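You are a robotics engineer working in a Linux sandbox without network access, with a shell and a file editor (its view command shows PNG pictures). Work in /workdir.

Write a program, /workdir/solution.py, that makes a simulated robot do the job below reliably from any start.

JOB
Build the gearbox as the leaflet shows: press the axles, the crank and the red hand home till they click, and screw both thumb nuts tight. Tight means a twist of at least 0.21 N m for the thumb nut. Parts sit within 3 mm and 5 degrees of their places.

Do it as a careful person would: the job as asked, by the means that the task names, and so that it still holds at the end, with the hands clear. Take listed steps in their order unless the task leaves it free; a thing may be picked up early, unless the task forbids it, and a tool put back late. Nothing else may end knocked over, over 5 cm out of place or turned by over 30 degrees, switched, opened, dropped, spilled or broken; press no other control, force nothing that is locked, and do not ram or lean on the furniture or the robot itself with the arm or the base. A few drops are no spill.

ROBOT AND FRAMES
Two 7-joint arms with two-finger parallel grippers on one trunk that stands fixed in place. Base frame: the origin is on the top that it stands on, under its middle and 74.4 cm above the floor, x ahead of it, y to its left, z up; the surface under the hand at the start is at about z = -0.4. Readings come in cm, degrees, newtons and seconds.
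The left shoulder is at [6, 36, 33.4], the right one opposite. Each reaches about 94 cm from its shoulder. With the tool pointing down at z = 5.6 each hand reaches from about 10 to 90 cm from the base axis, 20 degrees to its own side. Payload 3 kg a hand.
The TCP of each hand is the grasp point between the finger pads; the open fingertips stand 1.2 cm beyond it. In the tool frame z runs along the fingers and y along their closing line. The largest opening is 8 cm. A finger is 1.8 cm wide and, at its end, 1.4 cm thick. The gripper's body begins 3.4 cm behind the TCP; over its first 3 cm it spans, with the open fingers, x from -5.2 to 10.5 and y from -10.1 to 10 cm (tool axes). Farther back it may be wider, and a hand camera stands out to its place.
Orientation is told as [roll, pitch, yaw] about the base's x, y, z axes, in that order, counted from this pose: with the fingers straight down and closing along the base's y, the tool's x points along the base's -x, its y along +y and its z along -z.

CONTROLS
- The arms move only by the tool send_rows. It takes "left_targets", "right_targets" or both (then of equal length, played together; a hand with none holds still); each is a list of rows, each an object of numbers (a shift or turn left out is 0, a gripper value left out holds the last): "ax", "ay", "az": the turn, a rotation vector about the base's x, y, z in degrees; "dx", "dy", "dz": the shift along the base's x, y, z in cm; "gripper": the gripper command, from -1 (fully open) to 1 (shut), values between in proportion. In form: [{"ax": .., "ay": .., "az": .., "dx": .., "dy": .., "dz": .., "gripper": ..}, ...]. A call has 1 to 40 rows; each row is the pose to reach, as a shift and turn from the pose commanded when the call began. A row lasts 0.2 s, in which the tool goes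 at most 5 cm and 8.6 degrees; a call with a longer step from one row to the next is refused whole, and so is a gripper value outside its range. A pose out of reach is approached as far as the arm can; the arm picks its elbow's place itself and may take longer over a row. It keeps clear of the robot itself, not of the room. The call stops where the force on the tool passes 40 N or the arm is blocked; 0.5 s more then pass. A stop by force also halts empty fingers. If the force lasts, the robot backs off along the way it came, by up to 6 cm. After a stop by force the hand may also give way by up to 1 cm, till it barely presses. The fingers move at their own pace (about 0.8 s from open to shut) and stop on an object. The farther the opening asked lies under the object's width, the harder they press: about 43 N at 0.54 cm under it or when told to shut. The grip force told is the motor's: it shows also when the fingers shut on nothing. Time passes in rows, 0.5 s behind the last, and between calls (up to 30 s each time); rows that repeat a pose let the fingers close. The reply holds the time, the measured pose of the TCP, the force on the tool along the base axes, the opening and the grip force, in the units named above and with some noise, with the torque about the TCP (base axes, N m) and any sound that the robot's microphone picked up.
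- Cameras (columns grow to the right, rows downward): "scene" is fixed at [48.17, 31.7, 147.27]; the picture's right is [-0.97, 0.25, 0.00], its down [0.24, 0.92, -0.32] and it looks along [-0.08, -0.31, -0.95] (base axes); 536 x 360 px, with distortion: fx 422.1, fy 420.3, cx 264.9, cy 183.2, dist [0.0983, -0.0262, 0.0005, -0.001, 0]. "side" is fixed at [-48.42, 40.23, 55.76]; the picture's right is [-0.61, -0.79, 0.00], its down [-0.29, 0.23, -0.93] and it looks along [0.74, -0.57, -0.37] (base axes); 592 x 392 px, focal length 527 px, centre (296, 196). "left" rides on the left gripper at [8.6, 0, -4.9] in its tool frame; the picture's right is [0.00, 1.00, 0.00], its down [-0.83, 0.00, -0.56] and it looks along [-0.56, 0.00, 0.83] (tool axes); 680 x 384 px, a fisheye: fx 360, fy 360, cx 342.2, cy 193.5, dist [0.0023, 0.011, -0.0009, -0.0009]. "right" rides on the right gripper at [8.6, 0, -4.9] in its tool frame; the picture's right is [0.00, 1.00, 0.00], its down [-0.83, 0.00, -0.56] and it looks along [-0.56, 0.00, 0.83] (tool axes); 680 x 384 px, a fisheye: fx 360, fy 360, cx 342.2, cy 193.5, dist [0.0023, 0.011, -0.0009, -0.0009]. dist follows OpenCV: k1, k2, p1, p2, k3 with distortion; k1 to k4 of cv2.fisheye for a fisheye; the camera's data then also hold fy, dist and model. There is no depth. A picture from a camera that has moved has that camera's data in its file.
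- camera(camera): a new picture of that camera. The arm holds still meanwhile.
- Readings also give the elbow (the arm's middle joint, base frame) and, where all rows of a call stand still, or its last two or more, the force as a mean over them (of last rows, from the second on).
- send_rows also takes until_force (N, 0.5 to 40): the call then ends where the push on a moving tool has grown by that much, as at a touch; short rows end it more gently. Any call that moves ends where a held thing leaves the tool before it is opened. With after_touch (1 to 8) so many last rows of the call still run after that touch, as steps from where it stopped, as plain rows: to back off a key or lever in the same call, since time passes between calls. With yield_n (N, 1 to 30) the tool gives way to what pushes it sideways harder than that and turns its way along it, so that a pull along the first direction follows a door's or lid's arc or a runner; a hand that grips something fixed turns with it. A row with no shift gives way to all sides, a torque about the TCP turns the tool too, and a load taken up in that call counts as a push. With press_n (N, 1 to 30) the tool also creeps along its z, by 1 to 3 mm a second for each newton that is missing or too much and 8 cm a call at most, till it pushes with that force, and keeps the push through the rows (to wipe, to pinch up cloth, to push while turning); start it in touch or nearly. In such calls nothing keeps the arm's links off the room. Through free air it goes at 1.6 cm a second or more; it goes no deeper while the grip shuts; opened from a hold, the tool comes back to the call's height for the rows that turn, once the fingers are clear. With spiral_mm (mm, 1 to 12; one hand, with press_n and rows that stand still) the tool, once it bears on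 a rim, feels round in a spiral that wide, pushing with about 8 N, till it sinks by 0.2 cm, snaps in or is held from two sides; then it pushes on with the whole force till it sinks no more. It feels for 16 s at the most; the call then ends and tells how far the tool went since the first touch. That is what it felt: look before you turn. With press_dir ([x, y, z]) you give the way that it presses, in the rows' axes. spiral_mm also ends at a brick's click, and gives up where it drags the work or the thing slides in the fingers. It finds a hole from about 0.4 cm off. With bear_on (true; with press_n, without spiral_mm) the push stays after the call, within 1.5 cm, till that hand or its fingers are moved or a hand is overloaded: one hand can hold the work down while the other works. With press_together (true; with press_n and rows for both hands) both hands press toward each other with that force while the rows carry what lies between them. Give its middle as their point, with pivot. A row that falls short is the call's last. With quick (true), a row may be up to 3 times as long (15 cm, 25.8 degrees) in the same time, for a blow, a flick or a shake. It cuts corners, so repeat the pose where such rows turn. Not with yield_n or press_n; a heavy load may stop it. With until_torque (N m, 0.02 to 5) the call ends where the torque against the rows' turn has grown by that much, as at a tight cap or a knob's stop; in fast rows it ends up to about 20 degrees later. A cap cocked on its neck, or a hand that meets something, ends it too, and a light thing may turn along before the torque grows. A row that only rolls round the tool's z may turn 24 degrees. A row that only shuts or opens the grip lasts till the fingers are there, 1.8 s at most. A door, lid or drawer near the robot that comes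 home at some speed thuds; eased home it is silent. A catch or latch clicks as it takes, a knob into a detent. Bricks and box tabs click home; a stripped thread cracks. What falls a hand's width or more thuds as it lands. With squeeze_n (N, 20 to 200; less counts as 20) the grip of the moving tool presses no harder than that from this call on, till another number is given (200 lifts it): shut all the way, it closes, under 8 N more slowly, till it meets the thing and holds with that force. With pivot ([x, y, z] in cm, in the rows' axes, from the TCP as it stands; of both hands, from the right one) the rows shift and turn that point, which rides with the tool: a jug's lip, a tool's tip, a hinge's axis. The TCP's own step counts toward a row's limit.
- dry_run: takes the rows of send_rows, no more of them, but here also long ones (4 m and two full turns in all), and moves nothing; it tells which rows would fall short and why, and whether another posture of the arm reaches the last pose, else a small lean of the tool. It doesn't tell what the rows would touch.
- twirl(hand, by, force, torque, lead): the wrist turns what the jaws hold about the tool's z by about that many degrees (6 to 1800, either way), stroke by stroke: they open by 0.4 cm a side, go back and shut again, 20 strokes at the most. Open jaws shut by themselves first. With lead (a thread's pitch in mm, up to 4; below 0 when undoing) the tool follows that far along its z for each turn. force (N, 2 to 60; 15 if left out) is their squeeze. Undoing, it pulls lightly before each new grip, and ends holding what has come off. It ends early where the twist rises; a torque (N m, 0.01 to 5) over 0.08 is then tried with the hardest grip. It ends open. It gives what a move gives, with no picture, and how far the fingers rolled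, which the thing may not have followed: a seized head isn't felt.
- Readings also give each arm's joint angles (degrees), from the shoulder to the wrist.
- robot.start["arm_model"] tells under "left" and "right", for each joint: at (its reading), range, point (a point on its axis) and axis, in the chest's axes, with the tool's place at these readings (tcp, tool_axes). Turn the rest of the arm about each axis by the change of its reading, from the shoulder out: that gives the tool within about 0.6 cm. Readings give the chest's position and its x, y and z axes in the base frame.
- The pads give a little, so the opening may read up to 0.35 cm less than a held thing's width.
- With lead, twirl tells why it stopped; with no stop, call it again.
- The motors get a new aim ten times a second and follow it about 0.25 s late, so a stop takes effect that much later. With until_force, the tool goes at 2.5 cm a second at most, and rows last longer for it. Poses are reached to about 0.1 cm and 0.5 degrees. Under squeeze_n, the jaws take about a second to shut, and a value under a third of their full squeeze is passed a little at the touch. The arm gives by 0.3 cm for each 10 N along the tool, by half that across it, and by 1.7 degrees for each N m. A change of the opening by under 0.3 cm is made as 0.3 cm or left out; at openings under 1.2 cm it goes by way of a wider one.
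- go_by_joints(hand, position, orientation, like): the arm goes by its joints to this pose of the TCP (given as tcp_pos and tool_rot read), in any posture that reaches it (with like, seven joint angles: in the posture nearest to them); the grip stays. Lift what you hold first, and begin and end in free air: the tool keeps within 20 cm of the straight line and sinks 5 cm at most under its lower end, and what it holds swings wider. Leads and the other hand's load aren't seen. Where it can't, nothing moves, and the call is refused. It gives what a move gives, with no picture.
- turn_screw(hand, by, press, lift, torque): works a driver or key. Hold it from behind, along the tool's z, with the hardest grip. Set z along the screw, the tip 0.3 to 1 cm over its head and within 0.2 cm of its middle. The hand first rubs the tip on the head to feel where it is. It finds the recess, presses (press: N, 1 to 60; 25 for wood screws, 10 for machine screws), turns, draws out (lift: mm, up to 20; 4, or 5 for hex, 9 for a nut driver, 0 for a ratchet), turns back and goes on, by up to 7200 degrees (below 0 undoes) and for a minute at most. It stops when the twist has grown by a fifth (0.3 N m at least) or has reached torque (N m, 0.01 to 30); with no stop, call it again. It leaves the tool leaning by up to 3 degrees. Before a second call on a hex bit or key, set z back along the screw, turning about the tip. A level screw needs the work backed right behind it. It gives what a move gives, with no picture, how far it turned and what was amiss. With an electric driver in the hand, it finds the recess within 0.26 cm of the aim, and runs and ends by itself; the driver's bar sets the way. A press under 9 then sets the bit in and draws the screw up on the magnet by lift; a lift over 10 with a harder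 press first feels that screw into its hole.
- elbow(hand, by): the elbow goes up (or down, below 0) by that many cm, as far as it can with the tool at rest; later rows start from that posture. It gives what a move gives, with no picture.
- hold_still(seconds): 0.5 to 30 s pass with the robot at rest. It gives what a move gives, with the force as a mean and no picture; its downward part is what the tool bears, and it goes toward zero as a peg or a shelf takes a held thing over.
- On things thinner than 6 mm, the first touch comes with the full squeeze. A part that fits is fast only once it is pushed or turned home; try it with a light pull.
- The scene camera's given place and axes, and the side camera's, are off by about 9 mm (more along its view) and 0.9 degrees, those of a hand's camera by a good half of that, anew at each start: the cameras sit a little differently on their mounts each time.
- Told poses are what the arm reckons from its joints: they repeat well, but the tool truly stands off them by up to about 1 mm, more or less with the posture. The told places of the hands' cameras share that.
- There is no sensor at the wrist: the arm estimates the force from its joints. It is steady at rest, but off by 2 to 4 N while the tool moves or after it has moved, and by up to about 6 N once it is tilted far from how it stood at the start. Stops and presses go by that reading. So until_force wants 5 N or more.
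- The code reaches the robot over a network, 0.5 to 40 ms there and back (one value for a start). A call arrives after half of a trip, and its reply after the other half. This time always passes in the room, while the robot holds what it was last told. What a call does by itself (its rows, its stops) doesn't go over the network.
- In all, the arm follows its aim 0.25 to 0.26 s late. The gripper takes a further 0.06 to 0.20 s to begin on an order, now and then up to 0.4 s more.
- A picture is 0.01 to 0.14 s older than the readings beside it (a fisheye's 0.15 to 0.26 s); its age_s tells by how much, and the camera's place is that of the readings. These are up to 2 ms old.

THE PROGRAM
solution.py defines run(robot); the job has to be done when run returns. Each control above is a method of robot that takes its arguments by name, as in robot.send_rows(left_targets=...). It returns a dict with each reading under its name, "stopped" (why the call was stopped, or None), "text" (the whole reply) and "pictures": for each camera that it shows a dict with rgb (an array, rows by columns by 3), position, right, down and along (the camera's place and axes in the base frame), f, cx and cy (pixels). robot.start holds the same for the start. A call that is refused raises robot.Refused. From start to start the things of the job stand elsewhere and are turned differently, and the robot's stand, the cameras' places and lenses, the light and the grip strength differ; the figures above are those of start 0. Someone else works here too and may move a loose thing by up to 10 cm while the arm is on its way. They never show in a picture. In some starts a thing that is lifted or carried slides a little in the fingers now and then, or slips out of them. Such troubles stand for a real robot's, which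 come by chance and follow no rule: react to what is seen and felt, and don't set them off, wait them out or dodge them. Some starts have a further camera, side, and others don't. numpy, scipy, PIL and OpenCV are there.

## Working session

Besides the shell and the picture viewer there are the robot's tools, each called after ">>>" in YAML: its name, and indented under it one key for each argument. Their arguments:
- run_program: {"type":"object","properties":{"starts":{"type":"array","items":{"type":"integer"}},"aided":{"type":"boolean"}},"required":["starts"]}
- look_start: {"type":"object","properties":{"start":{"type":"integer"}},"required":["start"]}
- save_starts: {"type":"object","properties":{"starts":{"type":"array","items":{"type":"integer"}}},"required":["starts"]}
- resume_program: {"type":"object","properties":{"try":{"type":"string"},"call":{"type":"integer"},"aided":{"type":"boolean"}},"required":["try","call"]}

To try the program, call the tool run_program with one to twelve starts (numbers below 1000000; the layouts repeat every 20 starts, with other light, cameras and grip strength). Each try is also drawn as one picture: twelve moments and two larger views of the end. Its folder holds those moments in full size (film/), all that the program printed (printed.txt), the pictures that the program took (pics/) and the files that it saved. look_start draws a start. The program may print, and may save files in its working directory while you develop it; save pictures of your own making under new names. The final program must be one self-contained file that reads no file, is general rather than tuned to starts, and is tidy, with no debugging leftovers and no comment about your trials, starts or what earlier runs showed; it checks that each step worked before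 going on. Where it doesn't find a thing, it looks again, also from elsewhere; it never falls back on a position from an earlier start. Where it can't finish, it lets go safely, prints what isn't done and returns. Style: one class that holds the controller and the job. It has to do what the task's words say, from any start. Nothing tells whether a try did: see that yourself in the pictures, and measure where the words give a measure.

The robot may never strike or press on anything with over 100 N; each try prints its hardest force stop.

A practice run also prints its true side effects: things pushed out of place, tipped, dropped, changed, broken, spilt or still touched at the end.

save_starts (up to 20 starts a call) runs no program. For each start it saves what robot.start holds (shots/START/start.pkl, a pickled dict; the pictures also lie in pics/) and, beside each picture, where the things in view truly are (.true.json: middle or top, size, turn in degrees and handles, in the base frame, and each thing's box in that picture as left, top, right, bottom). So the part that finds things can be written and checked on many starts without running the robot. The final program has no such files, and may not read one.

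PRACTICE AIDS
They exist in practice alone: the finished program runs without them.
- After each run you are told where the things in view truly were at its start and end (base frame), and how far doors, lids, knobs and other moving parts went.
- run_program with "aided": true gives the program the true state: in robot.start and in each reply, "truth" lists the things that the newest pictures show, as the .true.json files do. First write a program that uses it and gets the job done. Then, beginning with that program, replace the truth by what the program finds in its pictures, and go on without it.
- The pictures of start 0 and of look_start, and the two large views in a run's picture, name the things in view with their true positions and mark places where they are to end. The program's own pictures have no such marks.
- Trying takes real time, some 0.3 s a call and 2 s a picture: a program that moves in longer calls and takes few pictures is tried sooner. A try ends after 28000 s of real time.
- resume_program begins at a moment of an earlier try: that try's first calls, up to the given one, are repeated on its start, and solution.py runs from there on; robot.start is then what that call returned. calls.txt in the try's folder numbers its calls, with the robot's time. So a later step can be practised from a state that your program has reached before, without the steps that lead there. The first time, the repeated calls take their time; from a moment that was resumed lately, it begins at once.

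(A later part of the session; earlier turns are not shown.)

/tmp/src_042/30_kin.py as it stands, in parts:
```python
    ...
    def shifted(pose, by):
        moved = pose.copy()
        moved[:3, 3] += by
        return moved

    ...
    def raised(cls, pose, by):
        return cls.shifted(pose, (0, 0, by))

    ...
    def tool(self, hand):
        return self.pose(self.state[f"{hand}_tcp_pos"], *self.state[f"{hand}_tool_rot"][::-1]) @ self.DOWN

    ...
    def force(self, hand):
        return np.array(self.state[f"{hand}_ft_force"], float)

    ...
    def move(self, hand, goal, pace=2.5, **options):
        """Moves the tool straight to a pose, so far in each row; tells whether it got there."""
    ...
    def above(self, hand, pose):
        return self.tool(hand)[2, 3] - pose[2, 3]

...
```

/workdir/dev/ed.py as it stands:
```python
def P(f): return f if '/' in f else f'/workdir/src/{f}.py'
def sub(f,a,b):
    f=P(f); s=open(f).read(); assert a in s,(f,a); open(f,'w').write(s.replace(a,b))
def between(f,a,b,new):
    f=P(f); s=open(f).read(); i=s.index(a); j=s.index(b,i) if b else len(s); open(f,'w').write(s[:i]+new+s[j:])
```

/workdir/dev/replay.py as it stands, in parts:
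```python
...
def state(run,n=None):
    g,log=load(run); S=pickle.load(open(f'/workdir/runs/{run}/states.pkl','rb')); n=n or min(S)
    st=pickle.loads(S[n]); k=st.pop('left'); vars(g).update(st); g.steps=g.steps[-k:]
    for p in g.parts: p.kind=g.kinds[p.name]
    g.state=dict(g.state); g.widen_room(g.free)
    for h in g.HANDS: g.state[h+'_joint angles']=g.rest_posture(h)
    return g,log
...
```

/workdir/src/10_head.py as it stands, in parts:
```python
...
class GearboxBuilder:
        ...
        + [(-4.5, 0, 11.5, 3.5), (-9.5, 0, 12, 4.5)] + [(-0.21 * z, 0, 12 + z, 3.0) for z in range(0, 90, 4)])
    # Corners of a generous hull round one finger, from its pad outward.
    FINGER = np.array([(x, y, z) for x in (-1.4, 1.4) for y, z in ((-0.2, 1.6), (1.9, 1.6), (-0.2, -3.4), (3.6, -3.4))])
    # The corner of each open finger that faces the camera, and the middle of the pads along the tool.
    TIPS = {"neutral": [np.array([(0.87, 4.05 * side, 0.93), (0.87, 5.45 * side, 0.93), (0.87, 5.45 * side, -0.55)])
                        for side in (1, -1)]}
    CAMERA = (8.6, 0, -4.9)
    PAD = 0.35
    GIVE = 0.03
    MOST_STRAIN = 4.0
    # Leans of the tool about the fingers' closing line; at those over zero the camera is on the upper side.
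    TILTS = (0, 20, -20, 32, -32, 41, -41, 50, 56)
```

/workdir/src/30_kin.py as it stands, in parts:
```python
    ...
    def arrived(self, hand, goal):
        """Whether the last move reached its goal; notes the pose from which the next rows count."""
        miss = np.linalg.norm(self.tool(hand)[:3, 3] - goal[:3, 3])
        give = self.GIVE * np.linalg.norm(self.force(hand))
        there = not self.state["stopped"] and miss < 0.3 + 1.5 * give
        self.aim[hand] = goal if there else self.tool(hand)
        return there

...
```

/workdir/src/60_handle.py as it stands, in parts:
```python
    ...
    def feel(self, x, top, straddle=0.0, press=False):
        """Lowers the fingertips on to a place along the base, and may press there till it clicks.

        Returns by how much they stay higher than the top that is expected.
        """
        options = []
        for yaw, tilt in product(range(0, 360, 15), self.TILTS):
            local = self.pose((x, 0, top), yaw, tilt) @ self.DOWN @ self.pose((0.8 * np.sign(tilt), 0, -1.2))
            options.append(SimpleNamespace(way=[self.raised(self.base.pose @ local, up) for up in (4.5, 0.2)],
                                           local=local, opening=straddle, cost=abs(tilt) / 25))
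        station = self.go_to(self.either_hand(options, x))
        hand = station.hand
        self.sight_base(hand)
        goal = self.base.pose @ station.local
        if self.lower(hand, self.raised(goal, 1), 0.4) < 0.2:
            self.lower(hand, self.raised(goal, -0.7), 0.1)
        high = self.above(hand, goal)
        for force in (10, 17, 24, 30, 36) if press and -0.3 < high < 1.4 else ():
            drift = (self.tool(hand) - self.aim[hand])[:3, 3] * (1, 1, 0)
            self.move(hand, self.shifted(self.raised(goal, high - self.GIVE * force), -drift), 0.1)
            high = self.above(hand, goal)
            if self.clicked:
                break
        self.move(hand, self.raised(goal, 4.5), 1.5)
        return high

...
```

```bash
cd /workdir && cat src/40_survey.py; cat dev/tail.py; cat dev/presses.py; ls runs | tail -30
```

```text
    # ================================================================== looking round
    def look(self, hand):
        """A picture from a hand, taken once the arm has come to rest."""
        self.call("hold_still", seconds=0.7)
        return self.view(hand, self.robot.camera(camera=hand)["pictures"][hand], self.tool(hand), self.opening(hand))

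    def look_from(self, hand, pose):
        """A picture from a pose, or None if the arm does not get there."""
        station = next(self.stations(hand, [SimpleNamespace(way=[pose], opening=self.opening(hand), cost=0)]), None)
        return self.look(hand) if station and self.travel(hand, station.joints) else None

    def inspect(self, place, count, height=14.0):
        """Pictures of a place from just above everything that stands there, each from another side."""
        views, bearings = [], list(range(0, 360, 20))
        for hand in sorted(self.HANDS, key=lambda hand: abs(self.apart(place, self.shoulder[hand]) - 42)):
            while len(views) < count:
                options = []
                for bearing, pitch, (slant, extra) in product(bearings, (0, -20, 25), ((34, 0), (45, 2), (25, 8))):
                    tool = self.pose(yaw=bearing, pitch=pitch) @ self.DOWN
                    eye = self.apply(tool, self.CAMERA) + (0, 0, self.table + height + extra)
                    spot = place - self.toward(bearing) * (eye[2] - place[2]) * np.tan(np.radians(slant - pitch / 2))
                    tool[:3, 3] = (*(spot - eye)[:2], self.table + height + extra)
                    options.append(SimpleNamespace(way=[tool], opening=8, bearing=bearing, cost=abs(pitch) / 40 + extra / 8))
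                try:
                    station = self.go_to(self.stations(hand, options, self.blocks()))
                except self.Setback:
                    break
                views.append(self.look(hand))
                bearings = [bearing for bearing in bearings if abs(self.wrap(bearing - station.bearing)) > 70]
        return views

    def sweep(self, shift=0.0):
        """Pictures of the table all round both arms, from above everything that stands on it."""
        views = []
        for hand in self.HANDS:
            self.park(self.other(hand))
            for bearing, reach, pitch in ((-72, 36, 36), (-40, 34, 40), (-40, 44, 5), (-3, 44, 5), (-3, 34, 40),
                                          (35, 34, 40), (35, 44, 5), (70, 34, 36)):
                bearing = bearing * self.SIDE[hand] + shift
                place = self.shoulder[hand] * (1, 1, 0) + self.toward(bearing) * reach + (0, 0, 33)
                view = self.look_from(hand, self.pose(place, bearing, pitch) @ self.DOWN)
                if view:
                    self.chart(view)
                    views.append(view)
        self.outline_unknown()
        return views

    def calibrate(self, hand, views, over_base, rise=0.7):
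        """Works out how a camera sits on its mount from the fingers in some views and the base in others."""
        fingers = [SimpleNamespace(**{**vars(view), "hidden": view.border}) for view in views]
        mounts = np.array([np.linalg.inv(view.tool) @ view.told for view in views])

        def cameras(values):
            around = [np.linalg.inv(self.nudged(self.base.pose, values[6:])) @ view.told for view in over_base]
            return np.array([*mounts, *around]) @ self.nudged(np.eye(4), values)

        values = self.adjust(fingers + over_base, [self.TIPS] * len(views) + [self.kinds["base"].shape] * len(over_base),
                             cameras, (0.5, 0.5, 0.8, 0.5, 0.5, 0.5, 1, 1, rise, 0.1, 0.1, 2), (40, 25, 14, 8, 4, 3, 2))
        self.seating[hand] = self.nudged(np.eye(4), values)
        if over_base:
            self.base.pose = self.nudged(self.base.pose, values[6:] * (1, 1, 1, 0, 0, 1))

    def circle_base(self, hand):
        """Pictures of the base from one spot above it, with the wrist turned between them."""
        self.park(self.other(hand))
        line = (self.base.pose[:3, 3] - self.shoulder[hand]) * (1, 1, 0)
        place = self.shoulder[hand] * (1, 1, 0) + self.toward(self.heading(line)) * np.clip(np.hypot(*line[:2]), 36, 68)
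        views = [self.look_from(hand, self.pose(place + (0, 0, 16), self.heading(line) + turn * self.SIDE[hand])
                                @ self.DOWN) for turn in (90, 0, -90, -180)]
        return [view for view in views if view]

    def identify(self, views, names, fallen=False, least=0.55):
        """Adds the things of some kinds to the parts, looking closer where in doubt; returns the kinds still short."""
        inspected, doubts = [], [None]
        while doubts and len(inspected) < 12 - 7 * fallen:
            colours = {self.kinds[name].colour for name in names if self.lacking(name)}
            found = [part for name, kind in self.kinds.items() if kind.colour in colours
                     for part in self.candidates(views, name, fallen)]
            seen, doubts = list(self.parts), []
            for part in sorted(found, key=lambda part: -part.belief):
                if not self.claimed(self.middle(part), part.kind, seen):
                    seen.append(part)
                    close = any(self.apart(self.middle(part), place) < 3 for place in inspected)
                    if part.name in names and self.lacking(part.name) and part.belief > (least if close else 0.75 + fallen):
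                        self.parts.append(part)
                    elif part.belief > least - 0.2 and not close:
                        doubts.append(part)
            colours = {self.kinds[name].colour for name in names if self.lacking(name)}
            doubts = {part.kind.colour: self.middle(part) for part in doubts[::-1] if part.kind.colour in colours}
            for place in doubts.values():
                inspected.append(place)
                views = views + self.inspect(place, 3)
        return [name for name in names if self.lacking(name)]

    def lacking(self, name):
        return self.kinds[name].count - sum(part.name == name for part in self.parts)

    def search(self, views, names, fallen):
        """Looks for the things of some kinds in some views and then all over the table; returns the kinds still short."""
        for shift in (18, -18):
            if not self.identify(views, names, fallen, 0.68 if fallen else 0.55):
                return []
            views = self.sweep(shift)
            if self.base:
                views += self.inspect(self.apply(self.base.pose, (shift / 2, 0, self.PLATE)), 3, 18)
            fallen = fallen or shift < 0
        return self.identify(views, names, fallen)

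    def gauge(self, fingers):
        """Calibrates both cameras on the base, whose height is felt, and on some views of the fingers."""
        close = {}
        for hand in self.HANDS[::-1]:
            close[hand], before = self.circle_base(hand), (self.seating[hand], self.base.pose)
            self.calibrate(hand, fingers[hand], close[hand])
            if not self.base.confirmed and any(self.support(view, self.base.kind.shape, self.base.pose) < 0.3
                                               for view in close[hand]):
                self.seating[hand], self.base.pose = before
                raise self.Setback("the base is not where it was", self.base)
        self.table = self.base.pose[2, 3]
        self.table += self.feel(0, self.PLATE)
        for hand in self.HANDS:
            self.base.pose[2, 3] = self.table
            self.calibrate(hand, fingers[hand], close[hand], 0.02)
        return True

    def survey(self):
        """Maps the table, calibrates the cameras and finds the parts."""
        for hand in self.HANDS:
            self.chart(self.look(hand))
        for hand in self.HANDS:
            self.park(hand)
            self.chart(self.look(hand))
        views = self.sweep()
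        own = {hand: [view for view in views if view.hand == hand] for hand in self.HANDS}
        for hand in self.HANDS:
            self.calibrate(hand, own[hand], [])
        if self.search(views, ["base"], False):
            raise self.Setback("the base was not found")
        self.base = self.parts[0]
        self.persist(lambda _: self.gauge({hand: own[hand][:4] for hand in self.HANDS}), self.steps[0])
        self.search(views, [name for name in self.kinds if name not in ("base", "axle")], False)
        for holder, slot in product(self.loose("holder"), self.SLOTS):
            self.parts.append(self.part("axle", holder.pose @ self.pose((slot, 0, 0.6)), holder.belief))
        grid = np.array(list(product(range(-20, 90), range(-100, 101), [self.table])))
        self.wood[self.cells(grid[self.block_gaps(grid, self.blocks()) < 3])] = 1

    def loose(self, name):
        return [part for part in self.parts if part.name == name and part.seat is None]

    def locate(self, part, guesses=()):
        """Finds a thing again that has slipped or was moved: at some guessed poses, near by, or anywhere."""
        kind, before = part.kind, part.pose
        views = self.inspect(np.r_[self.middle(part)[:2], self.table + 2], 3, 16)
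        poses = [*guesses] + [self.refit(views, kind, pose, (9, 6, 4)) for pose in (before, *guesses) if views]
        found = max((self.part(part.name, pose, self.belief(views, kind, pose)) for pose in poses if views),
                    key=lambda trial: trial.belief, default=self.part(part.name, before, 1))
        self.parts = [other for other in self.parts if other is not part]
        count = len(self.parts)
        if found.belief < 0.55 or any(rival.belief > found.belief + 0.1 and self.claimed(self.middle(rival), kind, [found])
                                      for rival in self.candidates(views * (found.belief < 0.85), part.name, True)):
            self.search(views, [part.name], True)
            if len(self.parts) == count:
                raise self.Setback(f"the {part.name} is lost")
            found = self.parts.pop(count)
        part.confirmed = np.linalg.norm(self.middle(found) - self.middle(part)) < 0.3
        part.pose, part.belief = found.pose, found.belief
        self.parts.append(part)
        if part.name == "holder":
            part.pose = part.pose @ self.pose(yaw=180 * (part.pose[:3, 0] @ before[:3, 0] < 0))
            for axle in self.loose("axle"):
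                if self.in_holder(axle.pose, before):
                    axle.pose = part.pose @ np.linalg.inv(before) @ axle.pose

    @staticmethod
    def in_holder(pose, holder):
        return pose[2, 2] > 0.99 and (np.abs((np.linalg.inv(holder) @ pose)[:3, 3]) < (7, 1, 1)).all()

    def holders_of(self, pose):
        return [holder for holder in self.loose("holder") if self.in_holder(pose, holder.pose)]

    def blocks(self, without=None, finished=False):
        """The things on the table as rounded blocks: x, y, yaw, half length, half width, rounding, top.

        One part may be left out, and the gearbox may be taken as finished.
        """
        left_out = without, self.load and self.load.part
        things = [(part.kind, self.place_of(part)) for part in self.parts if all(part is not other for other in left_out)]
        things += [(self.kinds[step.name], self.base.pose @ self.seat(step)) for step in self.steps if finished]
        rows = []
        for kind, pose in things:
            solids = [solid for solids in kind.shape.values() for solid in solids]
            if kind is self.kinds["base"]:
                solids = kind.shape["grey"] + [self.cylinder(0.4, 0, self.STUD_TOP, x) for x in self.STUDS]
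            for solid in solids:
                corners = self.apply(pose, solid)
                centre, size, yaw = cv2.minAreaRect(corners[:, :2].astype(np.float32))
                rounding = min(size) / 2 * (len(solid) > 8 and abs(pose[2, 2]) > 0.9)
                top = corners[:, 2].max() - 0.25 * (min(size) > 3)
                rows.append((*centre, yaw, size[0] / 2 - rounding, size[1] / 2 - rounding, rounding, top))
        return np.reshape(rows, (-1, 7))

    def place_of(self, part):
        return part.pose if part.seat is None else self.base.pose @ part.seat


# ---- development tail
import time, pickle, traceback
np.set_printoptions(suppress=True, linewidth=200, precision=2)
TN={'gearbox base':'base','short brass collar':'short collar','medium brass collar':'medium collar','tall brass collar':'tall collar','input pinion':'pinion','output gear':'green gear','pillar sleeve':'sleeve','wooden bridge':'bridge','scale ring':'ring','steel axle':'axle','thumb nut':'nut','indicator hand':'red hand','crank':'crank'}
class Dev(GearboxBuilder):
    fuse=None; todrop=0; drop=0; n=0; cur=None; skip=(); early=True
    def __init__(self,robot):
        self.log=[]; self.t0=time.time(); self.keys=set(robot.start)-{'heard'}; self.states={}
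        if 'arm_model' not in robot.start: robot.start['arm_model']=pickle.load(open('/workdir/runs/%s/log.pkl'%open('/workdir/dev/resume.txt').read().split()[0],'rb'))[0]['arm_model']
        if 'time' not in robot.start: robot.start.update(robot.hold_still(seconds=.5))
        super().__init__(robot)
    def call(self,control,**a):
        if self.load and self.fuse is not None:
            self.fuse-=1
            if self.fuse<0 or control=='hold_still':
                self.fuse=None; h=self.load.hand; print('  DROP',self.cur.name,self.tool(h)[:3,3].round())
                for v in (1-min(self.opening(h)+1.2,8)/4,1): self.robot.send_rows(**{h+'_targets':[{'gripper':v}]}); self.n+=1
        self.n+=1; old=self.state
        h=a.get('hand') or ('left' if 'left_targets' in a else 'right')
        try: super().call(control,**a)
        except self.robot.Refused as e:
            self.n-=1; print(f'    #{self.n} REFUSED',control,e); raise
        finally:
          r=self.state
          if control!='hold_still' and r is not old or r.get('heard'):
            o={k:v for k,v in a.items() if not k.endswith('targets') and k not in('hand','position','orientation','like')}
            x={k:v for k,v in r.items() if k not in self.keys and 'mean' not in k and k!='truth' and 'allow' not in k and 'so far' not in k and 'stopped' not in k}
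            print(f'    #{self.n}',h[0],control[:4],o or '',np.array(r[h+'_tcp_pos']),np.array(r[h+'_tool_rot']),'F',np.array(r[h+'_ft_force']),'Tz',r[h+'_wrist_torque'][2],'op',r[h+'_opening'],r[h+'_finger_force'],(r['stopped'] or '').split(';')[0].split(': ')[-1][:70],x or '')
    def free_turn(self,*a):
        self.n+=1; k=super().free_turn(*a); print('  free turn',k*8); return k
    def look(self,hand):
        self.call('hold_still',seconds=0.7); r=self.robot.camera(camera=hand); self.n+=1; p=r['pictures'][hand]
        self.log.append(dict(n=self.n,hand=hand,tool=self.tool(hand),opening=self.opening(hand),truth=r.get('truth'),seating=dict(self.seating),table=self.table,cur=self.cur and self.cur.name,
            by=traceback.extract_stack()[-2].name+'<'+traceback.extract_stack()[-4].name,held=self.load and self.load.held,
            parts=[(q.name,q.pose.copy(),q.seat) for q in self.parts],joints={h:self.joints(h) for h in self.HANDS},pic={k:v for k,v in p.items() if k!='rgb'}))
        T=[t for t in r.get('truth') or [] if self.cur and (TN.get(t['name'])==self.cur.name or t['name']=='double gear' and self.cur.name==('white gear' if t['size'][2]>4 else 'blue gear') or t['name'] not in TN and t['name']!='double gear' and self.cur.name.split()[-1] in t['name'])]
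        T=sorted(T,key=lambda t:self.apart(t['centre'],self.tool(hand)[:3,3]))[:1]
        print(f'    #{self.n} look',*[(t['centre'],t.get('yaw'),t.get('tilt'),t.get('foot_top_z')) for t in T])
        return self.view(hand,p,self.tool(hand),self.opening(hand))
    def survey(self):
        if self.state['time']>1:
            run,n,*m=open('/workdir/dev/resume.txt').read().split()
            st=pickle.loads(pickle.load(open(f'/workdir/runs/{run}/states.pkl','rb'))[int(n)]); k=st.pop('index'); vars(self).update(st); self.n=int((m or [n])[0]); self.skip=set(range(k)); self.early=False
            for p in self.parts: p.kind=self.kinds[p.name]
            exec(open('/workdir/dev/patch.py').read(),dict(globals(),self=self)); return
        super().survey()
        exec(open('/workdir/dev/fresh.py').read(),dict(globals(),self=self))
        print('table',round(self.table,3))
        for p in self.parts: print('part',p.name,p.pose[:3,3],round(p.belief,2))
    def persist(self,action,step):
        k=[s is step for s in self.steps].index(True)
        if k in self.skip or action==self.make_room and not self.early: return
        if action==self.attempt:
            self.todrop=self.drop and self.rng.random()<self.drop
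            self.states[self.n]=pickle.dumps(dict({k:getattr(self,k) for k in 'parts base seating table wood margin free walls tints backward'.split()},index=k))
            print('STEP',k,'#',self.n,step.name,step.x,'t',self.state['time'],'real',round(time.time()-self.t0),'base',self.base.pose[:3,3],round(self.heading(self.base.pose[:3,0]),2),flush=True)
        super().persist(action,step)
    def pick(self,p):
        self.cur=p.part; was=p.part.pose[:3,3].copy(); print('  pick',p.part.name,p.hand,was,'tilt',p.tilt,'w',round(p.width,1),'cost',round(p.cost,2),p.joints.round())
        if self.todrop: self.todrop=0; self.fuse=int(self.rng.integers(1,6))
        super().pick(p); print('  picked: op',self.load.width,'held',self.load.held[:3,3])
    def put_down(self,s):
        p=self.load.part; super().put_down(s); print('  put down',p.name,p.pose[:3,3],round(p.pose[2,2],2))
    def feel(self,x,top,*a,**k):
        r=super().feel(x,top,*a,**k); print('  feel',x,round(top,2),'->',round(r,3)); return r
    def agreement(self,v,s,p):
        r=super().agreement(v,s,p); by=traceback.extract_stack()[-2].name
        if by in('pick','settle','thread'): print('  agree',by,r and round(r,2))
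        return r
    def sight_base(self,hand):
        was=self.base.pose.copy(); super().sight_base(hand); d=self.difference(self.base.pose,was)[[0,1,5]]
        if np.abs(d[:2]).max()>.15: print('  base moved',d)
    def support(self,*a):
        r=super().support(*a); print('  support' if r<.55 else '    #%d support'%self.n,round(r,2)); return r
    def locate(self,part,*a):
        was=part.pose[:3,3].copy(); super().locate(part,*a); print('  located',part.name,was,'->',part.pose[:3,3],'up',round(part.pose[2,2],2),'belief',round(part.belief,2))
def run(robot):
    g=Dev(robot)
    try: g.build()
    except Exception: print(traceback.format_exc())
    pickle.dump(({k:v for k,v in robot.start.items() if k!='pictures'},g.log),open('log.pkl','wb'))
    pickle.dump(g.states,open('states.pkl','wb'))
    print('END t',g.state['time'],'real',round(time.time()-g.t0)); print(' '*3000)
import sys,re,glob,os
name=sys.argv[1]; home={'red':9.52,'crank':8.87,'axle':.8}[name]
for f in sorted(g for p in sys.argv[2:] for g in glob.glob(f'/workdir/runs/{p}*/printed.txt')):
    t=open(f).read(); m=re.search(r'^table (\S+)',t,re.M)
    if not m: continue
    table=float(m[1])
    for blk in re.split(r'^STEP ',t,flags=re.M)[1:]:
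        if name not in blk.split('\n')[0] or 'picked' not in blk: continue
        b=blk[blk.rindex('picked'):]; held=[float(x) for x in re.search(r'held \[(.*?)\]',b)[1].split()]; out=[]
        import math
        for l in b.split('\n'):
            m=re.search(r"#\d+ . send (\{'until_force': (\d+)\})? *\[(.*?)\] \[(.*?)\] F \[(.*?)\]",l)
            if not m: continue
            z=float(m[3].split()[2]); p=math.radians(float(m[4].split()[1])); fz=float(m[5].split()[2]); op=float(re.search(r' op (\S+)',l)[1])
            if op>.3 and m[2]: out.append(f"u{m[2]}:{z-table-home-held[2]*math.cos(p)+held[0]*math.sin(p):.2f}/{fz:.0f}"+'*'*('changed' in l)+' SNAP'*('snap' in l))
            elif op<.3 and (fz>4 or 'snap' in l): out.append(f'f{fz:.0f}'+' SNAP'*('snap' in l))
            elif 'snap' in l: out.append('SNAP')
        k=[i for i,o in enumerate(out) if o.startswith('u12')]
        print(f.split('/')[-2].replace('_start',' '),*out[max((k or [0])[-1]-1,0):],*re.findall(r'feel .*-> (\S+)',b))
041_start12
041_start13
041_start15
041_start16
041_start18
041_start2
041_start21
041_start41
041_start5
041_start6
042_start12
042_start13
042_start15
042_start16
042_start18
042_start21
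042_start36
042_start7
043_start100
043_start101
043_start102
043_start103
043_start104
043_start105
043_start106
043_start107
043_start108
043_start110
043_start111
043_start112
```

```bash
cd /workdir && awk '/^STEP 19/,0' runs/043_start100/printed.txt | cut -c1-220 | head -60; python3 dev/presses.py red 043; python3 dev/presses.py crank 043
```

```text
STEP 19 # 1085 red hand 8.175 t 1968.5 real 4191 base [ 25.62 -18.75  -0.34] -89.02
  pick red hand left [ 35.27 -27.03  -0.33] tilt 0 w 2.2 cost 0.15 [ 65.  44.   0.  92.  -0.  45. -89.]
    #1086 l send  [ 25.48 -10.52  13.68] [  -0.1   -0.1 -134.4] F [ 0.  -0.1 -0.9] Tz 0.04 op 4.01 0.1  
    #1087 l go_b  [ 31.04 -17.97  15.49] [   0.1   -0.2 -153.7] F [ 0.1  1.2 -0.1] Tz 0.0 op 4.01 0.1  
    #1088 l go_b  [ 35.23 -27.04   8.46] [   0.    -0.2 -154.1] F [ 0.  -1.1 -1.3] Tz -0.03 op 4.01 0.0  
    #1090 look
  agree pick 0.96
    #1091 l send  [ 35.28 -26.93   4.56] [   0.1   -0.1 -154.7] F [ 0.1  0.  -0.2] Tz 0.04 op 4.01 0.1  
    #1092 l send {'until_force': 10} [ 35.25 -26.93   1.47] [   0.1   -0.2 -154.7] F [ 0.3  0.1 -1.4] Tz 0.07 op 4.01 0.1  
    #1093 l send {'squeeze_n': 200} [ 35.25 -26.92   1.47] [   0.1   -0.1 -154.7] F [ 0.2 -0.1 -1.2] Tz 0.05 op 2.07 34.0  
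    #1094 l send  [ 35.27 -26.91   4.47] [   0.    -0.2 -154.6] F [ 1.6 -0.4 -1.4] Tz 0.05 op 2.07 33.5  
    #1095 l send  [ 35.26 -26.85   8.46] [   0.    -0.1 -154.7] F [ 0.8 -1.9 -1.8] Tz -0.12 op 2.07 34.4  
  picked: op 2.07 held [0.  0.  1.8]
    #1096 l go_b  [ 38.04 -23.99   8.57] [   0.1   -0.2 -154.6] F [ 0.2  0.5 -0.9] Tz 0.02 op 2.07 33.8  
    #1097 l send  [ 38.02 -24.     4.62] [   0.1   -0.1 -154.7] F [ 0.7 -0.4 -0.6] Tz 0.03 op 2.07 34.3  
    #1098 l send {'until_force': 7} [ 37.97 -24.01   1.59] [   0.1   -0.2 -154.7] F [ 1.1  0.5 -1.2] Tz -0.02 op 2.07 34.0  
    #1099 l send  [ 37.97 -24.01   1.58] [   0.1   -0.2 -154.7] F [ 1.2  0.4 -1. ] Tz -0.01 op 3.4 0.0  
    #1100 l send  [ 37.99 -23.99   4.52] [   0.1   -0.2 -154.6] F [ 1.   0.6 -1.4] Tz 0.08 op 3.4 0.1  
    #1101 l send  [ 38.   -24.02   8.55] [   0.1   -0.2 -154.6] F [-0.6  0.6 -0.6] Tz -0.05 op 3.4 0.0  
  put down red hand [ 38.   -24.    -0.34] 1.0
  pick red hand left [ 38.   -24.    -0.34] tilt 0 w 2.2 cost 0.7 [62. 41. -0. 96.  0. 43. 12.]
    #1102 l send  [ 37.99 -24.03   8.54] [   0.1   -0.2 -154.7] F [-0.7  0.5 -0.5] Tz -0.05 op 3.98 0.1  
    #1103 l go_b  [ 37.97 -24.04   8.46] [  0.    0.1 -49.6] F [ 1.6 -0.5 -1. ] Tz 0.0 op 3.98 0.0  
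    #1105 look
  agree pick 0.97
    #1106 l send  [ 37.94 -23.87   4.53] [  0.    0.2 -51.9] F [-0.2  0.3  0.7] Tz -0.04 op 3.98 0.1  
    #1107 l send {'until_force': 10} [ 37.91 -23.87   1.46] [  0.    0.2 -51.9] F [-0.2  0.1 -1.5] Tz -0.01 op 3.98 0.1  
    #1108 l send {'squeeze_n': 200} [ 37.92 -23.87   1.47] [  0.    0.2 -51.9] F [-0.1  0.3 -1.2] Tz -0.01 op 2.07 34.2  
    #1109 l send  [ 37.89 -23.85   4.47] [  0.    0.2 -51.9] F [ 1.3  0.4 -1.6] Tz -0.18 op 2.07 34.6  
    #1110 l send  [ 37.86 -23.91   8.49] [  0.    0.  -51.9] F [ 0.7 -0.5 -0.9] Tz -0.03 op 2.07 34.1  
  picked: op 2.07 held [-0.01 -0.    1.81]
    #1110 REFUSED go_by_joints it found no way there; nothing moved
    #1111 l send  [ 26.09 -26.87  14.81] [   0.2    0.3 -146.5] F [ 1.2 -1.1 -0.3] Tz 0.07 op 2.07 34.2  
    #1112 l send  [ 25.73 -26.91  14.94] [   0.1    0.2 -148.9] F [ 1.2  0.2 -0.6] Tz 0.08 op 2.07 33.9  
    #1114 look
    #1114 support 0.79
    #1115 l send  [ 25.75 -26.91  14.95] [   0.2    0.2 -148.9] F [ 1.3  0.1 -0.3] Tz 0.1 op 2.07 34.1  
    #1116 l send {'until_force': 7} [ 25.75 -26.95  13.14] [   0.1    0.2 -148.8] F [0.8 0.5 0.1] Tz 0.01 op 2.07 34.1  
    #1117 l send {'until_force': 7} [ 25.74 -26.96  11.25] [   0.1    0.2 -148.9] F [ 0.9  0.1 -0.7] Tz 0.13 op 2.07 34.1  
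    #1118 l send {'until_force': 7} [ 25.73 -26.99  11.01] [   0.2    0.2 -148.9] F [ 0.1 -1.3 -0.6] Tz 0.11 op 2.07 34.0  
    #1119 l send {'until_force': 12} [ 25.75 -27.03  11.  ] [   0.1    0.2 -148.9] F [ 1.2 -0.8  0.2] Tz 0.06 op 2.07 34.0 the force on the tool changed by as much as was asked 
    #1120 l send {'until_force': 24} [ 25.76 -27.14  10.96] [   0.4    0.3 -148.9] F [ 0.   2.1 16.8] Tz 0.06 op 2.07 34.3  
    #1121 l send  [ 25.75 -27.07  10.89] [   0.3    0.3 -148.9] F [1.  0.3 0.2] Tz -0.02 op 3.2 0.1  
    #1122 l send  [ 25.71 -26.95  14.07] [   0.4    0.3 -148.9] F [ 1.4 -0.8 -0.8] Tz -0.1 op 3.2 0.1  
    #1123 l send  [ 25.72 -26.96  14.08] [   0.    -0.1 -148.9] F [ 0.8 -0.8  0.4] Tz -0.14 op 0.0 25.4  
    #1124 l go_b  [ 42.85 -10.69  12.7 ] [ -1.5   7.5 -89.5] F [ 1.7 -0.4 -1.6] Tz -0.06 op 0.0 26.4  
    #1124 REFUSED go_by_joints it found no way there; nothing moved
    #1125 l send  [ 25.72 -27.    16.45] [  -0.1    0.2 -164.3] F [ 1.2 -2.5 -1.5] Tz 0.1 op 0.0 26.6  
    #1127 look
    #1127 support 0.84
    #1128 l send {'until_force': 7} [ 25.77 -27.05  12.94] [  -0.1    0.2 -164.3] F [-0.2  0.8 -0.3] Tz 0.05 op 0.0 26.7  
    #1129 l send {'until_force': 7} [ 25.75 -27.11  12.1 ] [  -0.1    0.2 -164.3] F [0.5 0.7 0. ] Tz -0.05 op 0.0 26.5 the force on the tool changed by as much as was asked 
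    #1130 l send  [ 25.77 -27.04  12.33] [  -0.1    0.2 -164.2] F [ 0.7  0.3 -0.5] Tz -0.07 op 0.0 26.5  
    #1131 l send {'until_force': 7} [ 25.74 -27.08  12.12] [  -0.1    0.2 -164.3] F [-0.2 -0.6  0.3] Tz 0.0 op 0.0 26.5 the force on the tool changed by as much as was asked 
    #1132 l send  [ 25.79 -27.05  12.11] [   0.1    0.1 -164.3] F [-1.8 -0.9  4.8] Tz 0.01 op 0.0 26.4  
    #1133 l send  [ 25.74 -27.05  12.1 ] [   0.2    0.2 -164.2] F [ 0.5 -0.4  8.6] Tz 0.05 op 0.0 26.7  
    #1134 l send  [ 25.74 -27.09  12.09] [   0.2    0.3 -164.2] F [ 0.2  0.6 12.7] Tz 0.05 op 0.0 26.3  
    #1135 l send  [ 25.75 -27.1   12.08] [   0.3    0.2 -164.2] F [-0.2  0.3 16.1] Tz 0.06 op 0.0 26.8  
    #1136 l send  [ 25.79 -27.1   12.07] [   0.4    0.2 -164.3] F [-0.5  0.6 19.8] Tz 0.07 op 0.0 27.3  
    #1137 l send  [ 25.71 -26.96  16.46] [  -0.1    0.2 -164.2] F [-0.2  0.2 -1.8] Tz -0.04 op 0.0 26.8  
043 100 u7:0.02/-1 u12:0.01/0* u24:-0.03/17 f5 f9 f13 f16 f20 0.09
043 101 u7:0.00/1 u12:-0.01/2* u24:-0.13/22 SNAP
043 102 u7:0.04/4 u12:0.05/2* u24:-0.27/2* SNAP
043 103 u7:0.04/1 u12:-0.00/2* u24:-0.12/22 SNAP
043 104 u7:-0.02/-0 u12:0.00/-0* u24:-0.15/13 f5 f9 f12 f15 f15 SNAP -0.03
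043 105 u7:0.04/1 u12:0.01/2* u24:-0.12/17 SNAP
043 106 u7:0.02/1 u12:0.02/3* u24:-0.13/22 SNAP
043 108 u7:-0.02/1 u12:-0.01/3* u24:-0.16/18 SNAP
043 110 u7:-0.02/2 u12:-0.13/-0* SNAP
043 111 u7:0.01/1 u12:-0.02/0* u24:-0.10/1* SNAP
043 112 u7:0.05/3 u12:-0.11/2* SNAP
043 100 u7:0.19/3 u12:0.08/1* u24:-0.05/18 SNAP
043 101 u7:0.06/-1 u12:0.06/1* u24:-0.12/21 SNAP
043 102 u7:0.07/-0 u12:-0.06/-1* SNAP
043 103 u7:0.05/2 u12:0.05/1* u24:-0.08/14 SNAP
043 104 u7:0.07/0 u12:-0.06/-3* SNAP
043 105 u7:0.08/2 u12:-0.03/1* SNAP
043 106 u7:0.05/1 u12:0.04/1* u24:-0.17/15 SNAP
043 108 u7:0.04/3 u12:0.03/4* u24:0.01/18 f9 f12 f15 f18 f20 SNAP 0.0
043 110 u7:0.06/0 u12:0.07/0* u24:-0.05/17 SNAP
043 111 u7:0.05/4 u12:0.05/2* u24:-0.07/6* SNAP
043 112 u7:0.13/7 u12:-0.01/3* SNAP
```

```bash
cd /workdir && cat > /tmp/e1.py <<'EOF'
import sys; sys.path.insert(0,'/workdir/dev')
from ed import *
sub('60_handle','''        for force in (10, 17, 24, 30, 36) if press and -0.3 < high < 1.4 else ():
            drift = (self.tool(hand) - self.aim[hand])[:3, 3] * (1, 1, 0)
            self.move(hand, self.shifted(self.raised(goal, high - self.GIVE * force), -drift), 0.1)
            high = self.above(hand, goal)
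            if self.clicked:
                break
''','''        for depth in np.arange(0.5, 2.4, 0.25) if press and -0.3 < high < 1.4 else ():
            drift = (self.tool(hand) - self.aim[hand])[:3, 3] * (1, 1, 0)
            self.move(hand, self.shifted(self.raised(goal, high - depth), -drift), 0.1)
            high = self.above(hand, goal)
            if self.clicked or self.state["stopped"] or self.force(hand)[2] > self.FIRM:
                break
''')
sub('30_kin','''        give = self.GIVE * np.linalg.norm(self.force(hand))
        there = not self.state["stopped"] and miss < 0.3 + 1.5 * give
''','''        there = not self.state["stopped"] and miss < 0.3 + self.GIVE * np.linalg.norm(self.force(hand))
''')
sub('10_head','''    GIVE = 0.03
''','''    # The most by which the arm gives for each newton, and a push that takes the stiffest fit home.
    GIVE, FIRM = 0.06, 32
''')
EOF
python3 /tmp/e1.py; grep -v '^    #' runs/043_start107/printed.txt | cut -c1-200 | sed -n 20,110p
```

```text
part sleeve [46.37 22.62 -0.45] 0.83
part axle [25.69 54.4   0.11] 0.87
part axle [26.4  50.47  0.11] 0.87
part axle [27.11 46.53  0.11] 0.87
part axle [27.81 42.59  0.11] 0.87
  pick bridge right [39.33 21.36 -0.46] tilt 20 w 3.2 cost 1.0 [ 68.  58.  -6.  65.  -5.  76. -26.]
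  agree pick 0.96
  picked: op 3.17 held [2.32 0.   2.52]
  put down bridge [54.   -2.   -0.44] 1.0
STEP 0 # 110 axle -8.175 t 164.4 real 252 base [29.14 21.26 -0.45] -80.79
  pick axle left [25.69 54.4   0.11] tilt 41 w 0.8 cost 1.4 [-35.   4.  -7. 146.  -1.  71.  -1.]
  agree pick 0.95
  picked: op 0.73 held [-4.07  0.    5.  ]
STEP 1 # 131 axle -2.725 t 207.8 real 315 base [29.19 21.21 -0.44] -80.72
  pick axle left [26.4  50.47  0.11] tilt 32 w 0.8 cost 0.98 [-30.  -7.  -7. 157.   1.  62.   3.]
  agree pick 0.81
  picked: op 0.76 held [-3.22  0.    5.55]
STEP 2 # 151 axle 2.725 t 236.9 real 360 base [29.17 21.16 -0.44] -80.68
  pick axle left [27.11 46.53  0.11] tilt 32 w 0.8 cost 1.13 [-27.  -9.   1. 159.  -0.  62.  -1.]
  agree pick 0.89
  picked: op 0.78 held [-3.3  -0.    5.58]
STEP 3 # 174 axle 8.175 t 272.1 real 412 base [29.15 21.21 -0.44] -80.67
  pick axle left [27.81 42.59  0.11] tilt 32 w 0.8 cost 1.08 [  8. -11. -23. 161.  -7.  62.   1.]
  agree pick 0.95
  picked: op 0.76 held [-3.24  0.    5.57]
STEP 4 # 195 short collar -8.175 t 303.1 real 466 base [29.18 21.21 -0.44] -80.66
  pick short collar left [ 17.59 -11.16  -0.44] tilt 41 w 1.8 cost 1.58 [ 52.  37.  16. 109.  14.  71.  27.]
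  agree pick 0.77
Setback: the short collar slipped.
  located short collar [ 17.57 -11.23   2.5 ] -> [ 19.11 -12.36  -0.46] up 1.0 belief 0.95
  pick short collar left [ 19.11 -12.36  -0.46] tilt 41 w 1.8 cost 1.51 [ 55.  39.  12. 104.  14.  74.  25.]
  agree pick 0.76
  picked: op 1.68 held [-0.87 -0.    1.4 ]
  agree settle 0.86
STEP 5 # 246 short collar -2.725 t 381.4 real 575 base [29.23 21.26 -0.44] -80.7
  pick short collar right [ 13.59 -21.49  -0.44] tilt 41 w 1.8 cost 1.55 [ -2.   5.  54. 165.   3.  52.   7.]
  agree pick 0.76
Setback: the fingers missed the short collar.
  located short collar [ 13.49 -21.52  -0.44] -> [ 13.02 -27.18  -0.45] up 1.0 belief 0.91
Setback: no hand got at the short collar.
  located short collar [ 15.5  -28.88  -0.45] -> [ 14.47 -29.08  -0.45] up 1.0 belief 0.88
Setback: no hand got at the short collar.
  located short collar [ 14.47 -29.08  -0.45] -> [ 14.48 -29.05  -0.45] up 1.0 belief 0.89
Setback: no hand got at the short collar.
  located short collar [ 17.97 -33.93  -0.45] -> [ 16.27 -33.2   -0.45] up 1.0 belief 0.89
Setback: no hand got at the short collar.
  located short collar [ 16.27 -33.2   -0.45] -> [ 16.27 -33.19  -0.45] up 1.0 belief 0.89
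Setback: no hand got at the short collar.
  located short collar [ 16.27 -33.19  -0.45] -> [ 16.28 -33.23  -0.45] up 1.0 belief 0.89
Setback: no hand got at the short collar.
  located short collar [ 16.28 -33.23  -0.45] -> [ 16.28 -33.2   -0.45] up 1.0 belief 0.88
Setback: no hand got at the short collar.
  located short collar [ 16.28 -33.2   -0.45] -> [ 16.26 -33.18  -0.45] up 1.0 belief 0.89
Setback: no hand got at the short collar.
  located short collar [ 16.26 -33.18  -0.45] -> [ 16.28 -33.21  -0.45] up 1.0 belief 0.9
Setback: no hand got at the short collar.
  located short collar [ 16.28 -33.21  -0.45] -> [ 16.29 -33.21  -0.45] up 1.0 belief 0.9
Setback: no hand got at the short collar.
  located short collar [ 16.29 -33.21  -0.45] -> [ 16.28 -33.22  -0.45] up 1.0 belief 0.9
Setback: no hand got at the short collar.
  located short collar [ 16.28 -33.22  -0.45] -> [ 16.26 -33.19  -0.45] up 1.0 belief 0.87
Setback: no hand got at the short collar.
  located short collar [ 16.26 -33.19  -0.45] -> [ 16.28 -33.21  -0.45] up 1.0 belief 0.91
Setback: no hand got at the short collar.
  located short collar [ 16.28 -33.21  -0.45] -> [ 16.27 -33.2   -0.45] up 1.0 belief 0.89
Setback: no hand got at the short collar.
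  located short collar [ 16.27 -33.2   -0.45] -> [ 16.28 -33.2   -0.45] up 1.0 belief 0.9
Setback: no hand got at the short collar.
  located short collar [ 16.28 -33.2   -0.45] -> [ 16.26 -33.21  -0.45] up 1.0 belief 0.87
Stopped: too many tries at the short collar. Not done: short collar, medium collar, tall collar, pinion, white gear, blue gear, green gear, sleeve, sleeve, bridge, ring, nut, nut, crank, red hand.
END t 1230.0 real 4027
                                                                                                                                                                                                        
```

```bash
cd /workdir && cat dev/t_from.py; cat dev/t_plan3.py; ls shots | tr '\n' ' '; ls dev
```

```text
"""t_from.py RUN[,N] ...: offline planner from the parts as they were at the look numbered N (default: last)"""
from t_plan3 import *
from t_sup import restore,begin
def one2(a):
    run,*n=a.split(','); b=io.StringIO(); t=time.time()
    with contextlib.redirect_stdout(b):
        g,log=begin(run); l=[l for l in log if l['by'].startswith(('pick','inspect')) and l['n']<=int((n or [99999])[0])][-1]; restore(g,l); g.__class__=Sim
        g.state=dict(g.state)
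        for h in g.HANDS: g.state[h+'_joint angles']=g.rest_posture(h)
        k=sum(p.seat is not None for p in g.parts); print(a,'from step',k)
        try:
            for g.phase,act,steps in (('early',g.make_room,g.steps*(k==0)),('',g.attempt,g.steps[k:k+1])):
                for step in steps:
                    g.t=time.time()
                    for i in range(6):
                        with contextlib.suppress(KeyError):
                            if act(step): break
                    else: print('loop')
        except Exception: print(traceback.format_exc()[-200:])
    return b.getvalue()
if __name__=='__main__':
    for o in Pool(2).imap(one2,sys.argv[1:]): print(o,end='',flush=True)
from replay import *
from multiprocessing import Pool
import io,contextlib,traceback
class Sim(GearboxBuilder):
    def pick(s,p): s.p=p; s.load=SimpleNamespace(hand=p.hand,part=p.part,held=p.held)
    def put_down(s,st):
        d=next(st); p=s.p; print('  relay',s.phase,p.part.name,p.hand,p.part.pose[:2,3].round(),f'tilt {p.tilt} w {p.width:.1f} c {p.cost:.1f} ->',d.pose[:2,3].round(),f'up {d.pose[2,2]:.1f} c {d.cost:.1f} {time.time()-s.t:.0f}s'); p.part.pose=d.pose; s.load=None; s.t=time.time()
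    def push(s,part):
        t=time.time(); o=list(s.pushes(part)); d=next(merge(*(s.stations(h,o,s.blocks(part)) for h in s.HANDS),key=lambda q:q.cost),None)
        print('  push',part.name,part.pose[:2,3].round(),len(o),d and (d.hand,d.shift.round(),round(d.cost,1),d.opening,d.joints.round()),f'{time.time()-t:.0f}s')
        if d: part.pose=s.shifted(part.pose,d.shift); raise KeyError
    def thread(s,step):
        p=s.p; d=next(s.deliveries(p.hand,step,p.held,s.blocks()))
        if max(p.cost,d.cost)>2.5 or time.time()-s.t>10 or abs(p.tilt)>35: print('  ',step.name,p.hand,p.part.pose[:2,3].round(),f'tilt {p.tilt} c {p.cost:.1f} d {d.cost:.1f} {time.time()-s.t:.0f}s')
        p.part.pose=s.base.pose@s.seat(step,d.turn); s.load=None
    def go_to(s,st):
        d=next(iter(st),None)
        if d is None or d.cost>1.6 or (abs(d.way[-1][2,2])<.99 and s.what=='screw'): print('    ',s.what,'NONE' if d is None else f'{d.hand} tilt {np.degrees(np.arccos(min(1,-d.way[-1][2,2]))):.0f} c {d.cost:.1f}')
        raise KeyError
    def settle(s,part,step):
        if 'collar' not in part.name:
            s.what='feel '+part.name
            with contextlib.suppress(KeyError): s.feel(step.x,step.home+part.kind.top,part.kind.straddle)
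        if step.how=='screw':
            s.what='screw'
            with contextlib.suppress(KeyError): s.screw(step,.8)
        part.seat=s.seat(step)
def sim(g):
    for g.phase,act in (('early',g.make_room),('',g.attempt)):
        for step in g.steps:
            g.t=time.time()
            try:
                for k in range(6):
                    with contextlib.suppress(KeyError):
                        if act(step): break
                else: raise g.Setback('loop')
            except g.Setback as e:
                q=g.loose(step.name); print('  NOWAY',step.name,e.args[0][:4],[p.pose[:2,3].round() for p in q],f'{time.time()-g.t:.0f}s'); q[0].seat=g.seat(step)
def shifted_layout(a):
    n,*d=a.split(','); g=layout([r for r in SURV if r[9:]==n][0]); g.__class__=Sim
    if d:
        dx,dy=int(d[0]),int(d[1])
        for p in g.parts: p.pose=g.shifted(p.pose,(dx,dy,0))
        W=g.wood.copy(); W[120:150,60:200]=1
        g.wood=np.roll(W,(dx,dy),(0,1)); g.margin=np.roll(g.margin,(dx,dy),(0,1)); g.widen_room(g.free+(dx,dy))
        for y in (-36,36): g.wood[:147,130+y-10:130+y+11]=0
    grid=np.array(list(product(range(-20,90),range(-100,101),[g.table]))); g.wood[g.cells(grid[g.block_gaps(grid,g.blocks())<3])]=1
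    return g
def one(a):
    b=io.StringIO(); t=time.time()
    with contextlib.redirect_stdout(b):
        g=shifted_layout(a); print(a,'base',g.base.pose[:2,3].round(),round(g.heading(g.base.pose[:3,0])))
        try: sim(g)
        except Exception: print(traceback.format_exc())
    return b.getvalue().replace('\n',f' time {time.time()-t:.0f}\n',1)
if __name__=='__main__':
    for o in Pool(2).imap(one,sys.argv[1:] or [r[9:] for r in SURV]+['21,-1,30','22,1,-10','35,0,10']): print(o,end='',flush=True)
0 1 10 11 12 13 14 15 16 17 18 19 2 3 4 5 6 60 61 62 63 64 65 66 67 68 7 70 71 72 73 74 75 76 77 78 79 8 81 aid.py
base.py
collect.py
ed.py
fresh.py
fresh_drop.py
fresh_dry.py
fresh_hook.py
geo.py
kin.py
lg.sh
mont.py
nuts.py
nuts2.py
nuts3.py
off.py
ov.sh
patch.py
presses.py
replay.py
resume.txt
seq.py
sum.sh
t_collar.py
t_drop.py
t_drop2.py
t_dry.py
t_dry2.py
t_find.py
t_from.py
t_hand.py
t_id.py
t_iou.py
t_loc.py
t_plan.py
t_plan2.py
t_plan3.py
t_slide.py
t_sup.py
t_x.py
tail.py
why.py
```

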